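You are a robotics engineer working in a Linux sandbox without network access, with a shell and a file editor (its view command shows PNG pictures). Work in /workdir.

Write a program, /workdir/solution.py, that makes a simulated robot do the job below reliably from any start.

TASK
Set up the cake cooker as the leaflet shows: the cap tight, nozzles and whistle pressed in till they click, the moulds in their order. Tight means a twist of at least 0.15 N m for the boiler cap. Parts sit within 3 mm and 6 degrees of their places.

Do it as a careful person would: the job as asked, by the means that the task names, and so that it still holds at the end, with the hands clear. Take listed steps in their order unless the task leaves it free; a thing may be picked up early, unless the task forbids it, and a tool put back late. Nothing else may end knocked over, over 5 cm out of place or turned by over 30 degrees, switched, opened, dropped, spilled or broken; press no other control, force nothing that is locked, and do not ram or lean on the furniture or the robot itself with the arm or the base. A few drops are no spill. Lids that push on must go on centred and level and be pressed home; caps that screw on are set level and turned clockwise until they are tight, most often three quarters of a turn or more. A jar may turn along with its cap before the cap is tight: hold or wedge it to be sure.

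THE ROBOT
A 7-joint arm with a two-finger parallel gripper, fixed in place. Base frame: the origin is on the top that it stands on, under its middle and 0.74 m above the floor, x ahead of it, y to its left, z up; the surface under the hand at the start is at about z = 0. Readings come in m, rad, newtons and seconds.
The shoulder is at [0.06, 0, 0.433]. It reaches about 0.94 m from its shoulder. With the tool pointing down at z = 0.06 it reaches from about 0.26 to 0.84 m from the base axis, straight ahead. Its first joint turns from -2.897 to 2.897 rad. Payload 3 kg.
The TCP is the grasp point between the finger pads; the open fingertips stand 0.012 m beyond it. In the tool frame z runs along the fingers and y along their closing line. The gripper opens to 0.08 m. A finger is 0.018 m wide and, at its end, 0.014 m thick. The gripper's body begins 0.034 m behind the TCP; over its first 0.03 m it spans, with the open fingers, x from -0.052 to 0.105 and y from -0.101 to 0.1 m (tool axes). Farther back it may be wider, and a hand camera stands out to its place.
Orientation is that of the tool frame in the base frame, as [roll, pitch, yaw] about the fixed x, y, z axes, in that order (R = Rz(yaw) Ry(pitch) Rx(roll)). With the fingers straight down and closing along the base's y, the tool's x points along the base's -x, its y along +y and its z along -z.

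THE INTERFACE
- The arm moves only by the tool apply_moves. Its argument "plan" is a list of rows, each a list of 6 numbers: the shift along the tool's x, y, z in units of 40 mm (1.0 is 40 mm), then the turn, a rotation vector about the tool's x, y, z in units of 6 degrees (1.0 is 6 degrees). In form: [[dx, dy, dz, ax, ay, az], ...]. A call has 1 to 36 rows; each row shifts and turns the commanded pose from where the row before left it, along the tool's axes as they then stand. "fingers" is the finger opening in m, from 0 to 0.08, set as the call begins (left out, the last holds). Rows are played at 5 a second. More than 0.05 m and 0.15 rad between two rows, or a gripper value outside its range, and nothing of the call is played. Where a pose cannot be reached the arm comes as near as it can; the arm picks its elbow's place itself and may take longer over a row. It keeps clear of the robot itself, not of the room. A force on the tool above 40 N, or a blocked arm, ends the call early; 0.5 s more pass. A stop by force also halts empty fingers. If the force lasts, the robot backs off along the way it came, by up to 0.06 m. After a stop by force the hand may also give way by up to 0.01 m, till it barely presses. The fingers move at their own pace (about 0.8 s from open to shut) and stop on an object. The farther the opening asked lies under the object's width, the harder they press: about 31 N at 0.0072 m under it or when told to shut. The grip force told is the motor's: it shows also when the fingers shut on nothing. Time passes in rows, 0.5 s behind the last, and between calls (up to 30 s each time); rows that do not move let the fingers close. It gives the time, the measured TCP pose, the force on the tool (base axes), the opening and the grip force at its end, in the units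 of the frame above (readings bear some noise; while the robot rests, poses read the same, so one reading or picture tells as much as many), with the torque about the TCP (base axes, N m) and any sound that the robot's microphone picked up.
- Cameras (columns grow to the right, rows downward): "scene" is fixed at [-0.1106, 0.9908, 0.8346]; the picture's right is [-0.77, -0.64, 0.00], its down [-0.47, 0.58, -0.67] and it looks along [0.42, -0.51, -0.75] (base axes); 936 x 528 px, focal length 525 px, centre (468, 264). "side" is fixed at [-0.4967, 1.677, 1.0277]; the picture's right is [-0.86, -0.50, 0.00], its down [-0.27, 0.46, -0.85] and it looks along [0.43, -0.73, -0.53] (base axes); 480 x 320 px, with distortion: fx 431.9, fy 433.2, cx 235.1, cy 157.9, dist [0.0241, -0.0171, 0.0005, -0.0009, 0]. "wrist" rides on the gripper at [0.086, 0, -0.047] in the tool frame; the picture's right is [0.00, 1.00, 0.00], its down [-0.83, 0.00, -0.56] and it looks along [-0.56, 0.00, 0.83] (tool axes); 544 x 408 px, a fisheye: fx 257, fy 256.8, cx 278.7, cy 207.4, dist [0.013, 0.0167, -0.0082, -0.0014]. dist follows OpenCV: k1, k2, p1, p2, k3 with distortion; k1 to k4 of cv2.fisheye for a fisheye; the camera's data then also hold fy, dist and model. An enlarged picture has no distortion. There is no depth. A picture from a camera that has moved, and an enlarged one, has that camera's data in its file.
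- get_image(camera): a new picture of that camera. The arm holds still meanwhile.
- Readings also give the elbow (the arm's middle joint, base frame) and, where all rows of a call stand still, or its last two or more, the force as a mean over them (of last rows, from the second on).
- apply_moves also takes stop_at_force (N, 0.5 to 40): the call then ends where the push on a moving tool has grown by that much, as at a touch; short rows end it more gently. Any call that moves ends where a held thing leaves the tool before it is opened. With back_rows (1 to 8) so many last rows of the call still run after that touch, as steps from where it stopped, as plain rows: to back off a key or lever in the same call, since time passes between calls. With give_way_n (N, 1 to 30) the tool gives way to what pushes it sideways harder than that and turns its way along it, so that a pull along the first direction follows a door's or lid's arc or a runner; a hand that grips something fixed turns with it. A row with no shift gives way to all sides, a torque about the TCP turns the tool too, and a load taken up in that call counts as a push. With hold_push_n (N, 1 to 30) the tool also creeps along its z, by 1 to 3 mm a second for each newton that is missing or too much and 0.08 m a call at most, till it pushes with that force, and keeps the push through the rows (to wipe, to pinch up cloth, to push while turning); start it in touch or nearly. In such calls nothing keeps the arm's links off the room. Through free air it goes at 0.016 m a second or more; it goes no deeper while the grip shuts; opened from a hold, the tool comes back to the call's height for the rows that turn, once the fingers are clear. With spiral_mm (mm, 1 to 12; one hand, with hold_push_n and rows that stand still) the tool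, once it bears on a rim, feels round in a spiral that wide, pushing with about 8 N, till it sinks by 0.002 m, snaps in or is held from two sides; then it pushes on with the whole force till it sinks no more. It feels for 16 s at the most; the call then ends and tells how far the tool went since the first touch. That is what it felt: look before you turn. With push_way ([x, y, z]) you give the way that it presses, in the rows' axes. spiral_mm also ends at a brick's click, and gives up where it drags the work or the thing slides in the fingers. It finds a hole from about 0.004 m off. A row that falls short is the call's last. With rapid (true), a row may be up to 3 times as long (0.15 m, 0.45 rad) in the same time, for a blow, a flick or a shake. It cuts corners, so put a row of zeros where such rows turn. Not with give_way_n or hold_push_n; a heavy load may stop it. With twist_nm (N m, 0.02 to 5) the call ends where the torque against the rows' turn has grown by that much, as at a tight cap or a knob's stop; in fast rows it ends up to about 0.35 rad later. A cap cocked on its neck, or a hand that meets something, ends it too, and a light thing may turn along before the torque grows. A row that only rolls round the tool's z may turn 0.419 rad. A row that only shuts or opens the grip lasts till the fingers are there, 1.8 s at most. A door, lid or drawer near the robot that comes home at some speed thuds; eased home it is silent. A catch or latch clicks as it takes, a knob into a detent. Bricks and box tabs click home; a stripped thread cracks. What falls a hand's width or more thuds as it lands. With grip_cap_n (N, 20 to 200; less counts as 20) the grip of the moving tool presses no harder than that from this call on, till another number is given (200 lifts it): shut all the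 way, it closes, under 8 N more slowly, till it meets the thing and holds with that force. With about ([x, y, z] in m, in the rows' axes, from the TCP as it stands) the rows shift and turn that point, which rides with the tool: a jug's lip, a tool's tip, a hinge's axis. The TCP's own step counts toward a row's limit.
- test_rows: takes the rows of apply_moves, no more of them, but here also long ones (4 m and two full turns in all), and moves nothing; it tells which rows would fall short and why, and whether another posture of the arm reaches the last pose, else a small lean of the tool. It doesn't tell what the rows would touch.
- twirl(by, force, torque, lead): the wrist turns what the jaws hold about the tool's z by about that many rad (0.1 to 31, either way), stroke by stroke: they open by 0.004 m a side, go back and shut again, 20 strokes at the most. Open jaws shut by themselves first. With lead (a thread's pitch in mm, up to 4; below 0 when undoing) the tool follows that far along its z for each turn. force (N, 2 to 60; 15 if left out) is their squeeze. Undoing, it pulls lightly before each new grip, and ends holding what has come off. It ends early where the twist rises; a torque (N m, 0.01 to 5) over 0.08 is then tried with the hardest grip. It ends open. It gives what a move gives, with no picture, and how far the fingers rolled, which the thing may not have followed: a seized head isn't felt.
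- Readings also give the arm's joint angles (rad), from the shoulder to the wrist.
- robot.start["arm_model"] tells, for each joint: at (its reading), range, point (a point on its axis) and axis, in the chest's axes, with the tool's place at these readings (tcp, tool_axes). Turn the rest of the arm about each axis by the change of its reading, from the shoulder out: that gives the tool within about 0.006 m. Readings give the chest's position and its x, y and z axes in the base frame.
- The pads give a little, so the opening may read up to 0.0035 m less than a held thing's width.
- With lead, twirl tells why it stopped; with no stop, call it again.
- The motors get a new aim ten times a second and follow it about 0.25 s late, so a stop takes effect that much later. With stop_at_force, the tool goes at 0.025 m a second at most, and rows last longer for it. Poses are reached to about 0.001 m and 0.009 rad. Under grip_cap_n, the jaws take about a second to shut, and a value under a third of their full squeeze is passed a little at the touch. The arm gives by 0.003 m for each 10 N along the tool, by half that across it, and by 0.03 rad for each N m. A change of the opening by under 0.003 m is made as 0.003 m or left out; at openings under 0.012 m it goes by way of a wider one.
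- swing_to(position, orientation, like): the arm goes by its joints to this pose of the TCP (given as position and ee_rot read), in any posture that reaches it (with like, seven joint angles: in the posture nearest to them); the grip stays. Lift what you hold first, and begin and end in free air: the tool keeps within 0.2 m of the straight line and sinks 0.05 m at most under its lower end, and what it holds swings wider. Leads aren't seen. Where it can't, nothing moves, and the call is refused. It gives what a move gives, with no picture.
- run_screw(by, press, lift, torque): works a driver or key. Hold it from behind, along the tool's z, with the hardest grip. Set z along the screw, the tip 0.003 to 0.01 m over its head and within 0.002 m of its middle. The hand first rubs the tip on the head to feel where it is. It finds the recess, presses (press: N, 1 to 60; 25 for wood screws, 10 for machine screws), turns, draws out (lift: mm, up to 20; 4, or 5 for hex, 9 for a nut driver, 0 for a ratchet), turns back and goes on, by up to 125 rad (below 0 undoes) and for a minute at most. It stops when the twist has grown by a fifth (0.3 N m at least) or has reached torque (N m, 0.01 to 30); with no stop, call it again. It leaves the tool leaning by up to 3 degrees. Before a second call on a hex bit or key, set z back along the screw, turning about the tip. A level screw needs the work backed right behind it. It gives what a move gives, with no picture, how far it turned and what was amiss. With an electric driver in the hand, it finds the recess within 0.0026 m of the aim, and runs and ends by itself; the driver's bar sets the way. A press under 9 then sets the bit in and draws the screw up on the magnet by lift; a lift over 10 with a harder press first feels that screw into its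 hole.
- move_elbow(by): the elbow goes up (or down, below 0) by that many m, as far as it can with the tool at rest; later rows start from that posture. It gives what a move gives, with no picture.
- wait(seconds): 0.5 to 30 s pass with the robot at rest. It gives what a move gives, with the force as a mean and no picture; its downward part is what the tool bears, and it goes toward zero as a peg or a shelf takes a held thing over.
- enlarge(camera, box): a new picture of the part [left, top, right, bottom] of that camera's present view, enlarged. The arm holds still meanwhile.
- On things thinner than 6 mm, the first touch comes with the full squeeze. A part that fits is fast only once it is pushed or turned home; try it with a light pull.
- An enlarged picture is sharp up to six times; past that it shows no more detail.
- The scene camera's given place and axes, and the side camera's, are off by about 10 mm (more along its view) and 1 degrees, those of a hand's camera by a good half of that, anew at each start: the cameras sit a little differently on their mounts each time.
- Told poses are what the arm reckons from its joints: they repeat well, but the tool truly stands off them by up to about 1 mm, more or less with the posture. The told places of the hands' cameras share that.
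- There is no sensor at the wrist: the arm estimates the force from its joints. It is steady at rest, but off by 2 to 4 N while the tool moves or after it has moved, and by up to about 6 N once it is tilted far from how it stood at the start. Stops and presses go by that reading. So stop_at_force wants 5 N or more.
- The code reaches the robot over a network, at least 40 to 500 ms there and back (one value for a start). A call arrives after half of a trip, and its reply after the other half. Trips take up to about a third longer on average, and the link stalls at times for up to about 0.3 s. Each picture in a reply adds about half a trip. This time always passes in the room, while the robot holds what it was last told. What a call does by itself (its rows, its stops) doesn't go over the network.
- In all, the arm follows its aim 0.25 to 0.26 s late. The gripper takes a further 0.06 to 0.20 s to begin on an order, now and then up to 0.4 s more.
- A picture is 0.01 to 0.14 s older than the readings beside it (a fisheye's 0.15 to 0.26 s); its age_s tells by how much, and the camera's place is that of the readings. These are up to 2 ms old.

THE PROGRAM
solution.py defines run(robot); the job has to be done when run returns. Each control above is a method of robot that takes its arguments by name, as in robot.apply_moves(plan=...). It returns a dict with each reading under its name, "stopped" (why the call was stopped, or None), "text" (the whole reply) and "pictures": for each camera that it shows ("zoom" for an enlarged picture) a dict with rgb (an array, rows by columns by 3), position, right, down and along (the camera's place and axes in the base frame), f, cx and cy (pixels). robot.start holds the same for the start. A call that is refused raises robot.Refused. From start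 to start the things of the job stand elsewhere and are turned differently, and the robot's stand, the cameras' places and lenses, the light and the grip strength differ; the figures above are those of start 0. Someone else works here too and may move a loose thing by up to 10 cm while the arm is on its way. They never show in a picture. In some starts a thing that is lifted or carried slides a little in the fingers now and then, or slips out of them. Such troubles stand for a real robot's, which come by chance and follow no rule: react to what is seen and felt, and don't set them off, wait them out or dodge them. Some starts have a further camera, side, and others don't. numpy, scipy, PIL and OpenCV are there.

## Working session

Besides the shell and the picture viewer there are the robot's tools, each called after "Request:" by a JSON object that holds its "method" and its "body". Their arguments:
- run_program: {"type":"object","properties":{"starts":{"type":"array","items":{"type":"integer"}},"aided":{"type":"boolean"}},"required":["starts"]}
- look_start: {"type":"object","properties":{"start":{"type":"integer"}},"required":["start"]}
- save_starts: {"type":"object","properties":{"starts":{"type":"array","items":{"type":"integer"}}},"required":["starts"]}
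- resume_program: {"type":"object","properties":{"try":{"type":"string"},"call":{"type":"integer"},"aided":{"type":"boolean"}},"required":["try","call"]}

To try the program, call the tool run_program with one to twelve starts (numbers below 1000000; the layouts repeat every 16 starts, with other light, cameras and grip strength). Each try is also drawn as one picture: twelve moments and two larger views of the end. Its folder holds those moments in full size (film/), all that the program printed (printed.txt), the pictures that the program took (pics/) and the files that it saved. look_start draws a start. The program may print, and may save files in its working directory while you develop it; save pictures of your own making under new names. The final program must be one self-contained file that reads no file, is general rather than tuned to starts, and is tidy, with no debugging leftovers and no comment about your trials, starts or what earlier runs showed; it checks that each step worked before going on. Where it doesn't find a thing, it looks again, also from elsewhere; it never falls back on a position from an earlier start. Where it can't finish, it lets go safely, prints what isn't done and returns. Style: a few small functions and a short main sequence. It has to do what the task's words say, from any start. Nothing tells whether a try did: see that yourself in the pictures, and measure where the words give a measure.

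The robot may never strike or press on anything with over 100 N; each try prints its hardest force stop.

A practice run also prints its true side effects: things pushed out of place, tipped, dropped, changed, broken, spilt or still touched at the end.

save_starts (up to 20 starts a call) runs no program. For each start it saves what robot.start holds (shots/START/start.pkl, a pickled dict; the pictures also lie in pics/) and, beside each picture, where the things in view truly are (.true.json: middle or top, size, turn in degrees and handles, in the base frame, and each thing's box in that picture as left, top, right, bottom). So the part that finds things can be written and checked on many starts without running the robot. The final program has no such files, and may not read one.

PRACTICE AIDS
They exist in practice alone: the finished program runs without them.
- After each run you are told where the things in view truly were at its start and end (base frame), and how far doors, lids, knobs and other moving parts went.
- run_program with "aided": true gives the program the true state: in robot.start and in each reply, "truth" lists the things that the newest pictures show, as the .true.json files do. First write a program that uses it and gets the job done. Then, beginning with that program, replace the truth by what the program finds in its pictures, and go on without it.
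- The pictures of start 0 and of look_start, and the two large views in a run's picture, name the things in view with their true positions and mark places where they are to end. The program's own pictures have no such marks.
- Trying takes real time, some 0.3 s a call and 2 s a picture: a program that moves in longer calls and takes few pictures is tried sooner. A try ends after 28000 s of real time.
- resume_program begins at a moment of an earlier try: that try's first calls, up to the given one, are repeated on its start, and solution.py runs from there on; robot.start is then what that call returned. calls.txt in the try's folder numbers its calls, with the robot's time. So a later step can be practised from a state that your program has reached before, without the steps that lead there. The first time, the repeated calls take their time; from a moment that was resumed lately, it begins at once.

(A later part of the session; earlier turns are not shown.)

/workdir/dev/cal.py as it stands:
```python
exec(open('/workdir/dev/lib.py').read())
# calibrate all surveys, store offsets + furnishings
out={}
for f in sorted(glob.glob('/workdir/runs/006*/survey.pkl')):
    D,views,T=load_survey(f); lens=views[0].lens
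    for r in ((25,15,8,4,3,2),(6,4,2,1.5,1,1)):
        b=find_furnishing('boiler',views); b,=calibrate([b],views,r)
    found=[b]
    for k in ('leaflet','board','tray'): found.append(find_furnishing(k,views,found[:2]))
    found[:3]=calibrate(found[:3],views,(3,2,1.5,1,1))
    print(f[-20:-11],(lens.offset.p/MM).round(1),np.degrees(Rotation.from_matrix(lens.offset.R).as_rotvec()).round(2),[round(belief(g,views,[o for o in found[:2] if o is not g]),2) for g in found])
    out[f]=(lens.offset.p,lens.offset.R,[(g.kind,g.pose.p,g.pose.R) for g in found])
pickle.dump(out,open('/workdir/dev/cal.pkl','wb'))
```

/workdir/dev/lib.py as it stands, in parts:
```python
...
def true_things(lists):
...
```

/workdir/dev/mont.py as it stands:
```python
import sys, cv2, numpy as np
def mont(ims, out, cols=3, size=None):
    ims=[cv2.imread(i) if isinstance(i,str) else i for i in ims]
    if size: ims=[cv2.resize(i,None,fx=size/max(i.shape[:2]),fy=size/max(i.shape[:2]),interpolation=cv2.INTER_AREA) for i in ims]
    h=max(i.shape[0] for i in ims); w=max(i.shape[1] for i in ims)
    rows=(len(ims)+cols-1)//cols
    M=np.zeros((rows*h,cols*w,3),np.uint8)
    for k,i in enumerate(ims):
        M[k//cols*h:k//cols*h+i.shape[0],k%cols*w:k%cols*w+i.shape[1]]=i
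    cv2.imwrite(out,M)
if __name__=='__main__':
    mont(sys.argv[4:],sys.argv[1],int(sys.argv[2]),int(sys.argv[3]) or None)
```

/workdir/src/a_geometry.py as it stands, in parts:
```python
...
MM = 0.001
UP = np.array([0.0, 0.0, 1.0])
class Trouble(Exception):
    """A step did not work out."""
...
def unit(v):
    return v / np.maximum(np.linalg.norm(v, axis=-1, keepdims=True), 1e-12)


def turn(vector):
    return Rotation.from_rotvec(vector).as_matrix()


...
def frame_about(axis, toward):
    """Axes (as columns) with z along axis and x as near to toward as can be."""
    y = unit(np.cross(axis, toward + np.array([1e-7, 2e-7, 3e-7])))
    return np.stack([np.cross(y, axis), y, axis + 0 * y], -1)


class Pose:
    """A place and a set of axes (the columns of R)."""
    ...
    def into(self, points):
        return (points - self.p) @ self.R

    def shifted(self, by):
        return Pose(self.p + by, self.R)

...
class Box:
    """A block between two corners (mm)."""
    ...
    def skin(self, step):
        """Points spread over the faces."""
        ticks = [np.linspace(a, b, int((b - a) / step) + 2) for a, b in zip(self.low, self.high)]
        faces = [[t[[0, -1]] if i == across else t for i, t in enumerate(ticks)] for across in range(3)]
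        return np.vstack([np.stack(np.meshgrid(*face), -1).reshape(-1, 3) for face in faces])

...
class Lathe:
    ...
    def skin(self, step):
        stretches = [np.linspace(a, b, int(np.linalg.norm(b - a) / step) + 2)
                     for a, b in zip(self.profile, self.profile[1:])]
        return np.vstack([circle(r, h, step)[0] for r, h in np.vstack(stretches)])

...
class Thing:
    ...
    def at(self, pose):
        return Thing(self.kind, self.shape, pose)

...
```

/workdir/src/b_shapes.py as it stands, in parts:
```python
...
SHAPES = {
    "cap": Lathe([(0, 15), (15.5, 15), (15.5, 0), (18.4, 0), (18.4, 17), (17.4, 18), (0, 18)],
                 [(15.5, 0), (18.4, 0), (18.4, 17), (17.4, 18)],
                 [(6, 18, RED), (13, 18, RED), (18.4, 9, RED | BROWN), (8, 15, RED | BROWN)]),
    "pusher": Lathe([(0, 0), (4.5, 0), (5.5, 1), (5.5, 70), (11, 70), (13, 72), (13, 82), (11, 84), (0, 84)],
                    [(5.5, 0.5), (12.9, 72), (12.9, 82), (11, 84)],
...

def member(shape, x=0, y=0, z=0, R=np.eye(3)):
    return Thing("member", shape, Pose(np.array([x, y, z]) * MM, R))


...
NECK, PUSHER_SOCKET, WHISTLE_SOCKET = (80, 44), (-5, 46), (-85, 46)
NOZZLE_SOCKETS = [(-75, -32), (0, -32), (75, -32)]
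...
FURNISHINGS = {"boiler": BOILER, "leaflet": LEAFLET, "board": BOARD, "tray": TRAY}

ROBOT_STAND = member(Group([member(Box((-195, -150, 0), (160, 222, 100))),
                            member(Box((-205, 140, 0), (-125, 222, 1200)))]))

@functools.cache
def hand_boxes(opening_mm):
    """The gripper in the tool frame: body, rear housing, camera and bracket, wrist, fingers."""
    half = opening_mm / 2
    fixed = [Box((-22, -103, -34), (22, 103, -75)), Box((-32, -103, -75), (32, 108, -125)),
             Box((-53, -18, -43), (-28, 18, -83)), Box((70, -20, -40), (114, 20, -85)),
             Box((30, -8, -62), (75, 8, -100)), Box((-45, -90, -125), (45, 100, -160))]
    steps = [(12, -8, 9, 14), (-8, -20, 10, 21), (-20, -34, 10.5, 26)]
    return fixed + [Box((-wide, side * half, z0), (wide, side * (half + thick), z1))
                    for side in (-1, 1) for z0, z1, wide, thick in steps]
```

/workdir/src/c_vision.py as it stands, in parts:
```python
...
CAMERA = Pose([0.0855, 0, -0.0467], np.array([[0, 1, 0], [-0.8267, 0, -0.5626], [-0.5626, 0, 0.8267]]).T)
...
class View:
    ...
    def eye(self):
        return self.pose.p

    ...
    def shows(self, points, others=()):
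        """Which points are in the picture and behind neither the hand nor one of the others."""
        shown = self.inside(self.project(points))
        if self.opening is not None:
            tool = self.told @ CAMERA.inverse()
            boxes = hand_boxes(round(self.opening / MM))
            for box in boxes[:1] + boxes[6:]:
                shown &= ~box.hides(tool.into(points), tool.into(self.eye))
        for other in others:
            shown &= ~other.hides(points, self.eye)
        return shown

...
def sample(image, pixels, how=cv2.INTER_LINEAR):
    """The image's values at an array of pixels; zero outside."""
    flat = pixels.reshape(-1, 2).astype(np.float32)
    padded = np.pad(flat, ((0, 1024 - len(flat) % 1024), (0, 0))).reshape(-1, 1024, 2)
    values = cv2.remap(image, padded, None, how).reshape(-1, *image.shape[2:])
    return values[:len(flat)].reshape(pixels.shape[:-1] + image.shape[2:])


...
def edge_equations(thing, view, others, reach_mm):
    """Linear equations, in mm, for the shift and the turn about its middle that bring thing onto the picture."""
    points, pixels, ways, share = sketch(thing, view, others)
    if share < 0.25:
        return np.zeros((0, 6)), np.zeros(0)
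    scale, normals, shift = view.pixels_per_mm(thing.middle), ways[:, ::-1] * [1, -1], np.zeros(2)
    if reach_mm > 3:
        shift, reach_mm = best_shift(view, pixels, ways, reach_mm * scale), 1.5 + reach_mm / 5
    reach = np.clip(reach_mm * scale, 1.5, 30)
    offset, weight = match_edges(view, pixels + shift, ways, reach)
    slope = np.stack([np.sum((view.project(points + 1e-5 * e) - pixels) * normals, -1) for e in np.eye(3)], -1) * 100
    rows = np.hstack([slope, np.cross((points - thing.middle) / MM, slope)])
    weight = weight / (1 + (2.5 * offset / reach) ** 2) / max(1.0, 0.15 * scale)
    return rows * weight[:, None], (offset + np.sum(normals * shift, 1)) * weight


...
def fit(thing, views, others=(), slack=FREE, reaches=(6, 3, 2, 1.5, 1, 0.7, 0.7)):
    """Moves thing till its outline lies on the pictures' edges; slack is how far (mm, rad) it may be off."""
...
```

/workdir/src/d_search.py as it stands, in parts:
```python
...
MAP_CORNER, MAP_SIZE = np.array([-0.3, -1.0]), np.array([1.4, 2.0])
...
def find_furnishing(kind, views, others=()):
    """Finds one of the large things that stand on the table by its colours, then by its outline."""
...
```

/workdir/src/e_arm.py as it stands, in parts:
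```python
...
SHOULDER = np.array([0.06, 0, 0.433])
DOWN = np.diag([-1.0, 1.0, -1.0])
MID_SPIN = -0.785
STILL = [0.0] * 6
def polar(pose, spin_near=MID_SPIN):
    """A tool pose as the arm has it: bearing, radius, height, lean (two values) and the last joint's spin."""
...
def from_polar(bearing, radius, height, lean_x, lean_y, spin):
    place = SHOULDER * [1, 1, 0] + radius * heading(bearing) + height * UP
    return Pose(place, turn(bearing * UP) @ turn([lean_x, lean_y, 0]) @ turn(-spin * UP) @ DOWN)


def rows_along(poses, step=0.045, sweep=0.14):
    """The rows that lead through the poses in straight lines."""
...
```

```bash
cd /workdir
cat >> src/e_arm.py <<'E'


def strain(pose):
    """How awkward a tool pose is for the arm: 0 when easy, infinite when out of the question."""
    lean_x, lean_y, spin = polar(pose)[3:]
    wrist = pose.p - 0.21 * pose.axis - SHOULDER
    shares = np.array([(0.34 - np.hypot(*wrist[:2])) / 0.085, (np.linalg.norm(wrist) - 0.73) / 0.068,
                       (abs(spin - MID_SPIN) - 2.2) / 0.85, np.hypot(lean_x, lean_y) / 1.15])
    return np.inf if shares.max() > 1 else 3 * np.sum(np.maximum(shares, 0) ** 3)


def viewpoint(target, distance, spin):
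    """A tool pose from which the hand camera sees target, well above the fingers."""
    bearing, sight = polar(Pose(target, DOWN))[0], np.array([-0.33, 0, 0.944])
    axes = from_polar(bearing, 0, 0, 0, 0, np.radians(spin)).R
    place = polar(Pose(target - axes @ (distance * sight + CAMERA.p), axes))
    place[1] = np.clip(place[1], 0.36, 0.7)
    pose = from_polar(*place)
    for _ in range(3):
        pose = Pose(pose.p, turn(np.cross(pose.R @ sight, unit(target - pose.out(CAMERA.p)))) @ pose.R)
    return pose


class Arm:
    """The robot's controls, with its latest readings."""

    def __init__(self, robot):
        self.robot, self.sounds = robot, ""
        self.note(robot.start)

    def note(self, reply):
        self.pose = Pose(reply["position"], Rotation.from_euler("xyz", reply["ee_rot"]).as_matrix())
        self.opening, self.spin = reply["gripper_width"], reply["joint angles"][6]
        self.sounds += str(reply.get("heard", ""))
        self.reply = reply

    def play(self, rows, **options):
        """Plays rows; tells whether a stop that was asked for has ended them."""
        for first in range(0, len(rows), 36):
            self.note(self.robot.apply_moves(plan=rows[first:first + 36], **options))
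            log('play', len(rows), options, self.reply)
            stop = self.reply["stopped"] or next((key for key in self.reply if "out of reach" in key), None)
            if stop and not ("as was asked" in stop or "twist_nm" in options and "twist" in stop):
                raise Trouble(stop)
            if stop:
                return True
        return False

    def move(self, *poses, **options):
        self.play(rows_along([self.pose, *poses]) + [STILL], **options)

    def settle(self, pose):
        """Goes to a pose nearby, and makes up for what the arm falls short."""
        for _ in range(3):
            self.play(rows_along([self.pose, pose], 0.015, 0.05) + [STILL] * 2)
            if np.linalg.norm(self.pose.p - pose.p) < 0.4 * MM:
                return

    def feel(self, *poses, force, step=5 * MM):
        """Goes slowly through the poses; tells whether a touch has stopped it."""
        return self.play(rows_along([self.pose, *poses], step), stop_at_force=force)

    def fingers(self, opening):
        self.play([STILL] * 3, fingers=float(np.clip(opening, 0, 0.08)))

    def reaches(self, poses):
        try:
            return "would fall short" not in self.robot.test_rows(plan=rows_along([self.pose, *poses], 9, 9))
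        except self.robot.Refused:
            return False

    def swing(self, pose):
        """Goes to a pose in free air by the joints, into the plainest posture."""
        bearing, *_, spin = polar(pose)
        try:
            self.note(self.robot.swing_to(position=pose.p.tolist(), like=[bearing, 0, 0, 2.2, 0, 0.8, spin],
                                          orientation=Rotation.from_matrix(pose.R).as_euler("xyz").tolist()))
        except self.robot.Refused as refusal:
            raise Trouble(str(refusal)) from refusal

    def picture(self, point, radius):
        """An enlarged picture of the ball with that radius about point."""
        fisheye, spot = self.robot.start["pictures"]["wrist"], (self.pose @ CAMERA).into(point)
        size = np.array(fisheye["rgb"].shape[1::-1])
        half = fisheye["f"] * np.clip(radius / np.linalg.norm(spot), 0.18, 0.62)
        middle = [fisheye["cx"], fisheye["cy"]] + fisheye["f"] * np.arccos(unit(spot)[2]) * unit(spot[:2])
        middle = np.clip(middle, half, size - half)
        box = np.r_[middle - half, middle + half].astype(int).tolist()
        return self.robot.enlarge(camera="wrist", box=box)["pictures"]["zoom"]


# ---------------------------------------------------------------- keeping clear of things

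FINGERTIP, HALF_FINGER, PLAY = 12 * MM, 9 * MM, 10 * MM


@functools.cache
def hand_points(opening_mm):
    return np.vstack([box.skin(7 * MM) for box in hand_boxes(opening_mm)])


class Terrain:
    """How high things stand at each place. What clears it also clears it when lifted straight up."""
    CELL = 2 * MM

    def __init__(self, things, spare=None):
        points = np.vstack([thing.skin(3 * MM) for thing in [ROBOT_STAND, *things]])
        if spare is not None:
            points = points[np.linalg.norm((points - spare)[:, :2], axis=1) > 15 * MM]
        size = (MAP_SIZE / self.CELL).astype(int)
        columns, rows = np.clip(np.round((points[:, :2] - MAP_CORNER) / self.CELL).astype(int), 0, size - 1).T
        self.top = np.zeros(size[::-1], np.float32)
        np.maximum.at(self.top, (rows, columns), points[:, 2])
        self.widened = {}

    def headroom(self, points, margin):
        """How high each point is over all that stands within margin (mm) of its place."""
        if margin not in self.widened:
            disc = cv2.getStructuringElement(cv2.MORPH_ELLIPSE, (margin + 1, margin + 1))
            self.widened[margin] = cv2.dilate(self.top, disc)
        return points[:, 2] - sample(self.widened[margin], (points[:, :2] - MAP_CORNER) / self.CELL, cv2.INTER_NEAREST)

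    def crowding(self, pose, opening):
        """How tight a squeeze it is for the hand: 0 with room to spare, infinite if it doesn't fit."""
        hand = hand_points(round(opening / MM))
        points, tips = pose.out(hand), hand[:, 2] > -10 * MM
        cost = np.inf
        for margin, next_cost in ((2, 5), (4, 2), (6, 0.8), (10, 0.3), (14, 0)):
            if (self.headroom(points, margin) < np.where(tips, 1.5, margin) * MM).any():
                break
            cost = next_cost
        return cost

    def route(self, start, end, load, spin=MID_SPIN):
        """Poses that lead up from start, across at a height where load (tool frame) clears all, and down to end."""
        a, b = polar(start, spin), polar(end)
        way = np.linspace(a, b, int(np.abs((b - a) / [0.25, 0.1, 1, 0.3, 0.3, 0.5]).max()) + 2)
        cruise = 0
        for values in np.linspace(a, b, 4 * len(way)):
            points = from_polar(*values).out(load)
            cruise = max(cruise, values[2] + 0.02 - min(self.headroom(points, 24).min(), points[:, 2].min() - 0.1))
        way[:, 2] = np.maximum(way[:, 2], cruise)
        return [from_polar(*values) for values in way] + [end]


# ---------------------------------------------------------------- choosing a grip

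def grips(kind):
    """The ways to hold a part, leaning about the fingers' closing line: (cost, tool pose in the part's frame)."""
    lowest = HOLDS[kind][1] * MM
    for degrees, shallow in itertools.product((0, 10, 20, 30, 40, 50, 60, 75, 90), (0, 4 * MM)):
        for lean in {np.radians(degrees), -np.radians(degrees)}:
            axes = turn([0, lean, 0]) @ DOWN
            height = lowest + (FINGERTIP - shallow) * np.cos(lean) + HALF_FINGER * abs(np.sin(lean))
            yield lean ** 2 + shallow / (4 * MM), Pose(height * UP - shallow * axes[:, 2], axes)


def backed_off(pose):
    """The pose from which the fingers slide over a part: as nearly above as their closing line allows."""
    return pose.shifted(0.025 * unit(UP - pose.R[2, 1] * pose.R[:, 1]))


def hand_poses(poses, grip, terrain, opening):
    """The best tool poses, with their costs, that have this grip on a part at one of the poses."""
    options = []
    for pose, around in itertools.product(poses, np.radians(np.arange(0, 360, 10))):
        tool = Pose(pose.p, frame_about(pose.axis, UP) @ turn(around * UP)) @ grip
        cost = strain(tool) + 3 * tool.R[2, 1] ** 2
        if cost < np.inf:
            cost += terrain.crowding(tool, opening)
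        if cost < np.inf and abs(tool.R[2, 1]) > 0.05:
            cost += terrain.crowding(backed_off(tool), opening)
        if cost < np.inf:
            options.append((cost, tool))
    return sorted(options, key=lambda option: option[0])[:4]


def plan_transfer(arm, part, goals, others):
    """Tool poses for taking part and for giving it up at one of the goals, with one and the same grip."""
    terrain, opening = Terrain(others, goals[0].p), HOLDS[part.kind][0] * MM + PLAY
    plans = []
    for cost, grip in grips(part.kind):
        if len(plans) > 30 and cost > sorted(plan[0] for plan in plans)[30]:
            continue
        takes = hand_poses([part.pose], grip, terrain, opening)
        gives = hand_poses(goals, grip, terrain, opening) if takes else []
        plans += [(cost + a + b + 0.05 * abs(polar(take)[5] - polar(give)[5]), take, give)
                  for (a, take), (b, give) in itertools.product(takes, gives)]
    hand = hand_points(round(opening / MM))

    @functools.cache
    def way_to(take):
        way = terrain.route(arm.pose, take, hand, arm.spin)
        return way if arm.reaches(way) else None

    for cost, take, give in sorted(plans, key=lambda plan: plan[0])[:80]:
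        load = np.vstack([hand, take.into(part.skin(7 * MM))])
        if way_to(take) and arm.reaches(way_to(take) + terrain.route(take, give.shifted(0.03 * UP), load) + [give]):
            log('plan', part.kind, round(cost, 2), polar(take).round(2), polar(give).round(2), 'best', round(min(p[0] for p in plans), 2))
            return take, give
    return None
E
python3 - <<'E'
s=open('/workdir/src/b_shapes.py').read()
s=s.replace('''

def member''','''
# For each part: its width between the fingers, and how far down its axis the fingertips may go.
HOLDS = {"cap": (36.8, 3), "whistle": (18, 72), "pusher": (26, 66), "nozzle": (28.2, 16.5), "lid": (15, 25.5),
         "green mould": (40, 44), "pink mould": (40, 44), "yellow mould": (40, 44)}


def member''',1)
a=s.index('ROBOT_STAND ='); b=s.index('@functools.cache')
s=s[:a]+'''ROBOT_STAND = member(Box((-195, -150, 0), (160, 222, 100)))

# The leaflet's steps. Each part has its place on the boiler, where its foot ends up (mm), how far it
# slides down to there, and whether it clicks home.
Step = collections.namedtuple("Step", "kind place height depth clicks")
STEPS = [Step("cap", NECK, 90, 9, False),
         Step("whistle", WHISTLE_SOCKET, 85, 14, True),
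         Step("pusher", PUSHER_SOCKET, 85, 14, False),
         *(Step("nozzle", place, 87, 12, True) for place in NOZZLE_SOCKETS),
         *(Step(f"{colour} mould", place, 102, 15, False)
           for colour, place in zip(("green", "pink", "yellow"), NOZZLE_SOCKETS)),
         *(Step("lid", place, 157, 13, False) for place in NOZZLE_SOCKETS)]


'''+s[b:]
s=s.replace("Box((30, -8, -62), (75, 8, -100)), Box((-45, -90, -125), (45, 100, -160))]","Box((30, -8, -62), (75, 8, -100)), Box((-50, -90, -125), (50, 100, -160)),\n             Box((-60, -60, -160), (60, 60, -280))]")
open('/workdir/src/b_shapes.py','w').write(s)
s=open('/workdir/src/c_vision.py').read()
s=s.replace("boxes[:1] + boxes[6:]","boxes[:1] + boxes[-6:]").replace("    if share < 0.25:\n","    if share < 0.25 and len(points) < 80:\n")
open('/workdir/src/c_vision.py','w').write(s)
E
cat > dev/t6.py <<'E'
# offline plan check with true places, no test_rows
exec(open('/workdir/dev/lib.py').read())
def log(*a): print('   ',*a)
class A:
    pose=from_polar(0.7,0.5,0.3,0,0,-0.8); spin=-0.8
    def reaches(s,p): return True
for s in map(int,sys.argv[1:]):
    T=true_things([json.load(open(g))['things'] for g in glob.glob(f'/workdir/shots/{s}/pics/*.true.json')])
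    F=[t for t in T if t.kind in FURNISHINGS]; P=[t for t in T if t.kind in SHAPES]; b=[t for t in F if t.kind=='boiler'][0]
    print(s,[t.kind for t in F])
    for st in STEPS:
        p=min([p for p in P if p.kind==st.kind],key=lambda p:np.linalg.norm(p.middle-b.middle)); P.remove(p)
        goal=Pose(b.pose.out(np.r_[st.place,st.height]*MM),np.eye(3)); t0=time.time()
        r=plan_transfer(A(),p,[goal],F+P)
        if r is None: print('   NO',st.kind)
        F.append(p.at(goal))
    print(round(time.time()-t0,1))
E
python3 dev/t6.py 6 12
```

```text
6 ['boiler', 'board', 'leaflet']
   NO cap
    plan whistle 0.0 [ 1.08  0.71  0.09  0.   -0.   -0.2 ] [ 0.89  0.43  0.17  0.   -0.   -0.21] best 0.0
    plan pusher 0.08 [ 1.11  0.76  0.09  0.06 -0.16 -0.35] [ 0.77  0.36  0.16  0.13 -0.11 -0.86] best 0.08
    plan nozzle 0.3 [ 1.19  0.48  0.04 -0.29  0.2  -0.97] [ 1.05  0.38  0.12 -0.31  0.16 -1.1 ] best 0.3
    plan nozzle 0.1 [ 1.41  0.41  0.03  0.   -0.   -0.39] [ 0.95  0.32  0.12  0.   -0.    0.2 ] best 0.1
    plan nozzle 0.31 [1.4  0.63 0.04 0.04 0.35 0.12] [0.81 0.25 0.12 0.02 0.35 0.05] best 0.31
    plan green mould 0.04 [-0.09  0.32  0.06  0.   -0.   -1.2 ] [ 1.05  0.38  0.16  0.   -0.   -1.28] best 0.04
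    plan pink mould 0.09 [-0.33  0.34  0.06  0.15  0.09  1.01] [0.95 0.32 0.16 0.03 0.17 0.2 ] best 0.09
    plan yellow mould 0.63 [0.27 0.31 0.06 0.18 0.3  0.56] [0.81 0.25 0.16 0.02 0.35 0.05] best 0.63
    plan lid 2.91 [0.26 0.2  0.04 0.61 0.34 1.07] [1.05 0.38 0.2  0.08 0.69 0.12] best 2.91
    plan lid 1.23 [-0.16  0.19  0.04 -0.02  0.52 -0.04] [ 0.95  0.32  0.2  -0.08  0.52 -0.15] best 1.23
    plan lid 0.87 [-0.52  0.22  0.04  0.06  0.52  0.11] [0.81 0.25 0.2  0.12 0.51 0.23] best 0.87
0.5
12 ['boiler', 'leaflet', 'board']
    plan cap 0.04 [ 0.22  0.44  0.02  0.   -0.   -2.63] [-0.3   0.38  0.1   0.   -0.   -1.93] best 0.04
    plan whistle 0.08 [ 0.21  0.64  0.09 -0.14  0.11 -0.9 ] [ 0.13  0.3   0.17 -0.05  0.17 -0.28] best 0.08
    plan pusher 0.01 [ 0.03  0.58  0.09  0.   -0.   -1.25] [-0.11  0.33  0.16  0.   -0.   -1.21] best 0.01
    plan nozzle 2.88 [0.42 0.38 0.04 0.06 0.16 0.36] [-0.01  0.23  0.12  0.02  0.17  0.1 ] best 2.88
    plan nozzle 0.96 [ 0.43  0.54  0.04 -0.08  0.52 -0.16] [-0.27  0.27  0.12  0.5   0.17  1.24] best 0.96
    plan nozzle 0.05 [ 0.6   0.52  0.03  0.   -0.   -1.03] [-0.45  0.32  0.12  0.   -0.   -1.56] best 0.05
    plan green mould 0.6 [-1.13  0.36  0.06  0.13  0.32  0.38] [-0.01  0.23  0.16  0.04  0.35  0.1 ] best 0.6
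    plan pink mould 0.43 [-1.32  0.39  0.06  0.27  0.22  0.88] [-0.27  0.27  0.16  0.31  0.17  1.07] best 0.43
    plan yellow mould 0.08 [-0.83  0.3   0.06  0.13  0.11  0.85] [-0.45  0.32  0.16  0.14  0.11  0.89] best 0.08
    plan lid 0.91 [-0.99  0.21  0.04  0.09  0.52  0.18] [-0.01  0.23  0.2   0.05  0.52  0.1 ] best 0.91
    plan lid 0.4 [-1.32  0.24  0.04  0.07  0.34 -2.95] [-0.27  0.27  0.2   0.07  0.34 -2.94] best 0.4
    plan lid 0.07 [-1.56  0.29  0.04  0.05  0.17  0.3 ] [-0.45  0.32  0.2   0.06  0.16  0.36] best 0.07
0.3
```

```bash
cd /workdir; cat dev/handpic.py | head -40; ls runs/005_start3 runs/005_start3/pics
```

```text
import numpy as np, cv2, pickle, sys
sys.path.insert(0,'dev')
from mont import mont
L=pickle.load(open('/workdir/runs/005_start3/log.pkl','rb'))
ims=[]
for l in L:
    pic=l['pic']; im=pic['rgb'][:,:,::-1].copy()
    if l['tag']=='wrist': continue
    R=np.array([pic['right'],pic['down'],pic['along']])
    im=cv2.resize(im,None,fx=1.7,fy=1.7,interpolation=cv2.INTER_CUBIC)
    def pr(P):
        q=R@(l['p']+l['R']@np.array(P)-pic['position']); return (int(1.7*(pic['cx']+pic['f']*q[0]/q[2])),int(1.7*(pic['cy']+pic['f']*q[1]/q[2])))
    ax=0 if 'side' in l['tag'] else 1
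    for a in np.arange(-0.12,0.121,0.02):
        e=np.zeros(3); e[ax]=a
        cv2.line(im,pr(e+[0,0,0.02]),pr(e+[0,0,-0.22]),(0,0,255) if abs(a)<1e-6 else (255,200,0),1)
    for z in np.arange(-0.22,0.021,0.02):
        e=np.zeros(3); e[ax]=0.12
        cv2.line(im,pr(e+[0,0,z]),pr(-e+[0,0,z]),(0,0,255) if abs(z)<1e-6 else (255,200,0),1)
    c=im.shape[1]//2
    ims.append(im[:,c-400:c+400]); print(l['tag'],l['q'])
mont(ims,'dev/m.png',2)
mont([l['pic']['rgb'][:,:,::-1] for l in L if l['tag']=='wrist'],'dev/m2.png',3)
runs/005_start3:
calls.txt
film
film.png
log.pkl
pics
printed.txt
solution.py

runs/005_start3/pics:
000_scene.json
000_scene.png
000_side.json
000_side.png
000_wrist.json
000_wrist.png
003_zoom.json
003_zoom.png
004_wrist.json
004_wrist.png
010_zoom.json
010_zoom.png
011_wrist.json
011_wrist.png
015_zoom.json
015_zoom.png
016_wrist.json
016_wrist.png
```

```bash
cd /workdir; cat > dev/log.py <<'E'


import pickle, time
def log(*a):
    if a[0] == 'play':
        r = a[3]
        extra = {k: str(v)[:70] for k, v in r.items() if k not in ('t', 'position', 'ee_rot', 'wrist_force', 'torque', 'gripper_width', 'grip_force', 'text', 'pictures', 'truth', 'joint angles', 'elbow', 'chest position', 'chest axes', 'stops so far', 'mean force') and v and not k.startswith(('joints allow', 'stopped in'))}
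        print(f"      . t={r['t']} n={a[1]} {a[2] or ''} p={r['position']} F={r['wrist_force']} T={r['torque']} w={r['gripper_width']} q={np.round(r['joint angles'], 1).tolist()}", extra or '')
    else:
        print('  ', *a)
E
cat src/*.py dev/log.py > solution.py; cat >> solution.py <<'E'
def run(robot):
    arm=Arm(robot)
    for yaw,cases in ((0,[(0,100),(0,108),(0,116),(10,60),(20,45),(20,60),(20,80),(30,45),(30,60),(30,75)]),(180,[(0,28),(0,38),(0,48),(0,56),(15,35),(15,45),(-10,58),(-10,66)])):
        first=True
        for th,h in cases:
            R=turn([0,-np.radians(th),0])@turn(UP*np.radians(yaw+180))@DOWN
            top=Pose([0.195-h*MM,0.4475,0.11],R)
            if first: arm.swing(top.shifted(0.15*UP)); first=False
            arm.move(top); arm.settle(top)
            hit=arm.feel(top.shifted(-0.088*UP),force=7,step=0.003)
            tip=arm.pose.into(np.array([0.195,0.4475,0.085]))/MM
            print('RES yaw',yaw,'lean',th,'h',h,'hit',hit,'z',round(arm.pose.p[2]/MM,1),'edge in tool',tip.round(1))
            arm.move(top)
        arm.move(top.shifted(0.15*UP))
E
```

```text
(no output)
```

Request:
{"method": "run_program", "body": {"starts": [0], "aided": true}}

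```text
start 0: the program ran to its end; ended at 229 s after 105 calls; force stops 0; side effects: none; picture: runs/009_start0/film.png
truly, at the start (base frame, m): cake boiler middle [0.27, 0.41, 0.05], turned -90.0 degrees; green bamboo mould middle [0.38, 0.12, 0.038], turned -90.0 degrees; mould lid middle [0.25, 0.2, 0.023], turned -90.0 degrees; pink bamboo mould middle [0.38, 0.04, 0.038], turned -90.0 degrees; mould lid middle [0.25, 0.12, 0.023], turned -90.0 degrees; yellow bamboo mould middle [0.396, 0.37, 0.034], turned -117.0 degrees; mould lid middle [0.25, 0.04, 0.023], turned -90.0 degrees; cake pusher middle [0.278, 0.731, 0.051], turned -140.0 degrees; steam nozzle middle [0.165, 0.817, 0.024], turned 36.0 degrees; steam nozzle middle [0.173, 0.747, 0.024], turned -97.0 degrees; steam nozzle middle [0.192, 0.597, 0.024], turned -73.0 degrees; boiler cap middle [0.293, 0.581, 0.018], turned 7.0 degrees; bamboo whistle middle [0.395, 0.78, 0.059], turned -90.0 degrees
truly, at the end (base frame, m): cake boiler middle [0.27, 0.41, 0.05], turned -90.0 degrees; green bamboo mould middle [0.38, 0.12, 0.038], turned -90.0 degrees; mould lid middle [0.25, 0.2, 0.023], turned -90.0 degrees; pink bamboo mould middle [0.38, 0.04, 0.038], turned -90.0 degrees; mould lid middle [0.25, 0.12, 0.023], turned -90.0 degrees; yellow bamboo mould middle [0.396, 0.37, 0.034], turned -117.0 degrees; mould lid middle [0.25, 0.04, 0.023], turned -90.0 degrees; cake pusher middle [0.278, 0.731, 0.051], turned -140.0 degrees; steam nozzle middle [0.165, 0.817, 0.024], turned 36.0 degrees; steam nozzle middle [0.173, 0.747, 0.024], turned -97.0 degrees; steam nozzle middle [0.192, 0.597, 0.024], turned -73.0 degrees; boiler cap middle [0.293, 0.581, 0.018],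 turned 7.0 degrees; bamboo whistle middle [0.395, 0.78, 0.059], turned -90.0 degrees; nozzle board middle [0.31, 0.7, 0.013], turned -90.0 degrees
 -0.03] w=0.0801 q=[2.0, 0.5, -0.5, 2.5, -0.0, 0.1, 1.5] 
      . t=196.8 n=2  p=[0.1505, 0.4473, 0.1098] F=[0.4, -0.4, -0.1] T=[0.26, 0.01, 0.08] w=0.0801 q=[2.0, 0.6, -0.5, 2.5, -0.0, 0.1, 1.6] 
      . t=198.0 n=3  p=[0.15, 0.4481, 0.1099] F=[-0.2, -0.7, -0.2] T=[0.29, 0.02, 0.05] w=0.0801 q=[2.0, 0.5, -0.5, 2.5, -0.0, 0.1, 1.6] 
      . t=199.2 n=3  p=[0.1499, 0.4477, 0.1101] F=[-0.8, -0.8, 0.4] T=[0.28, -0.04, 0.01] w=0.0801 q=[2.0, 0.5, -0.5, 2.5, -0.0, 0.2, 1.6] 
      . t=205.8 n=30 {'stop_at_force': 7} p=[0.1485, 0.4471, 0.0221] F=[-0.2, -0.3, 0.5] T=[0.16, 0.07, 0.15] w=0.0801 q=[1.9, 0.8, -0.4, 2.4, 0.0, 0.0, 1.6] 
RES yaw 180 lean 15 h 45 hit False z 22.1 edge in tool [-61.1   0.6 -48.8]
      . t=207.0 n=3  p=[0.1497, 0.4472, 0.1104] F=[-0.6, -0.3, 0.6] T=[0.15, -0.13, 0.0] w=0.0801 q=[2.0, 0.6, -0.5, 2.5, 0.0, 0.1, 1.6] 
      . t=208.7 n=5  p=[0.1367, 0.4474, 0.1103] F=[-0.8, -0.3, 0.0] T=[0.16, -0.1, -0.2] w=0.0801 q=[1.2, 0.5, 0.2, 2.5, 0.3, 0.3, 1.0] 
      . t=209.9 n=3  p=[0.1368, 0.4475, 0.1102] F=[-0.9, -0.8, 0.7] T=[0.24, -0.13, -0.31] w=0.0801 q=[1.2, 0.5, 0.2, 2.5, 0.3, 0.3, 1.0] 
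      . t=215.0 n=30 {'stop_at_force': 7} p=[0.1366, 0.4481, 0.0498] F=[-0.5, -0.4, 2.0] T=[0.15, -0.01, -0.01] w=0.0801 q=[1.2, 0.7, 0.2, 2.4, 0.3, 0.2, 1.0] {'stopped': 'stopped in row 22: the force on the tool changed by as much as was ask'}
RES yaw 180 lean -10 h 58 hit True z 49.8 edge in tool [-51.5  -0.7 -44.7]
      . t=216.2 n=3  p=[0.1374, 0.4474, 0.1098] F=[-0.4, -1.1, 1.3] T=[0.47, -0.03, -0.15] w=0.0801 q=[1.2, 0.5, 0.2, 2.5, 0.3, 0.3, 1.0] 
      . t=217.2 n=2  p=[0.1288, 0.4475, 0.1105] F=[0.4, -0.6, 0.8] T=[0.27, 0.08, -0.1] w=0.0801 q=[1.2, 0.5, 0.2, 2.5, 0.3, 0.3, 1.1] 
      . t=218.4 n=3  p=[0.1288, 0.4473, 0.1093] F=[0.5, -0.7, 0.9] T=[0.29, 0.1, -0.09] w=0.0801 q=[1.2, 0.5, 0.2, 2.5, 0.3, 0.3, 1.1] 
      . t=219.7 n=3  p=[0.129, 0.4473, 0.1103] F=[0.2, -0.5, 1.1] T=[0.25, 0.08, -0.13] w=0.0801 q=[1.2, 0.5, 0.2, 2.5, 0.3, 0.3, 1.1] 
      . t=226.3 n=30 {'stop_at_force': 7} p=[0.1293, 0.447, 0.0219] F=[-0.9, -0.7, 1.5] T=[0.2, -0.12, -0.01] w=0.0801 q=[1.2, 0.8, 0.2, 2.4, 0.3, 0.1, 1.0] 
RES yaw 180 lean -10 h 66 hit False z 21.9 edge in tool [-53.8   0.6 -73.5]
      . t=227.5 n=3  p=[0.1283, 0.4479, 0.1099] F=[-1.5, -0.7, -0.2] T=[0.29, -0.07, -0.3] w=0.0801 q=[1.2, 0.5, 0.2, 2.5, 0.3, 0.3, 1.1] 
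      . t=229.1 n=5  p=[0.1294, 0.4476, 0.2604] F=[0.4, -0.7, 1.1] T=[0.19, 0.08, -0.34] w=0.0801 q=[1.2, 0.0, 0.2, 2.5, 0.3, 0.6, 1.2]
```

```bash
cd /workdir; grep RES runs/009_start0/printed.txt; python3 dev/handpic.py >/dev/null; python3 -c "
import cv2
m=cv2.imread('/workdir/dev/m.png'); print(m.shape); cv2.imwrite('/workdir/dev/m2.png',m[:m.shape[0]//2])"
```

```text
RES yaw 0 lean 0 h 100 hit True z 27.9 edge in tool [100.4   1.  -56.2]
RES yaw 0 lean 0 h 108 hit False z 23.5 edge in tool [108.2  -0.4 -61.7]
RES yaw 0 lean 0 h 116 hit False z 22.9 edge in tool [116.   -0.2 -61.8]
RES yaw 0 lean 10 h 60 hit False z 21.4 edge in tool [ 69.6   0.3 -52.4]
RES yaw 0 lean 20 h 45 hit False z 20.7 edge in tool [ 64.5  -0.1 -45. ]
RES yaw 0 lean 20 h 60 hit False z 23.3 edge in tool [ 76.9  -0.1 -37.7]
RES yaw 0 lean 20 h 80 hit False z 21.0 edge in tool [ 96.9  -0.1 -32.9]
RES yaw 0 lean 30 h 45 hit False z 20.4 edge in tool [ 71.8  -0.  -32.9]
RES yaw 0 lean 30 h 60 hit False z 22.2 edge in tool [ 84.3  -0.9 -23.6]
RES yaw 0 lean 30 h 75 hit False z 20.4 edge in tool [ 97.2  -0.2 -18.5]
RES yaw 180 lean 0 h 28 hit True z 40.0 edge in tool [-27.9   0.5 -44.9]
RES yaw 180 lean 0 h 38 hit True z 40.1 edge in tool [-37.8  -0.7 -44.8]
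RES yaw 180 lean 0 h 48 hit True z 40.0 edge in tool [-48.   -0.7 -44.8]
RES yaw 180 lean 0 h 56 hit False z 23.0 edge in tool [-56.1  -0.1 -62.1]
RES yaw 180 lean 15 h 35 hit True z 28.8 edge in tool [-49.5   0.2 -44.8]
RES yaw 180 lean 15 h 45 hit False z 22.1 edge in tool [-61.1   0.6 -48.8]
RES yaw 180 lean -10 h 58 hit True z 49.8 edge in tool [-51.5  -0.7 -44.7]
RES yaw 180 lean -10 h 66 hit False z 21.9 edge in tool [-53.8   0.6 -73.5]
(1796, 1600, 3)
```

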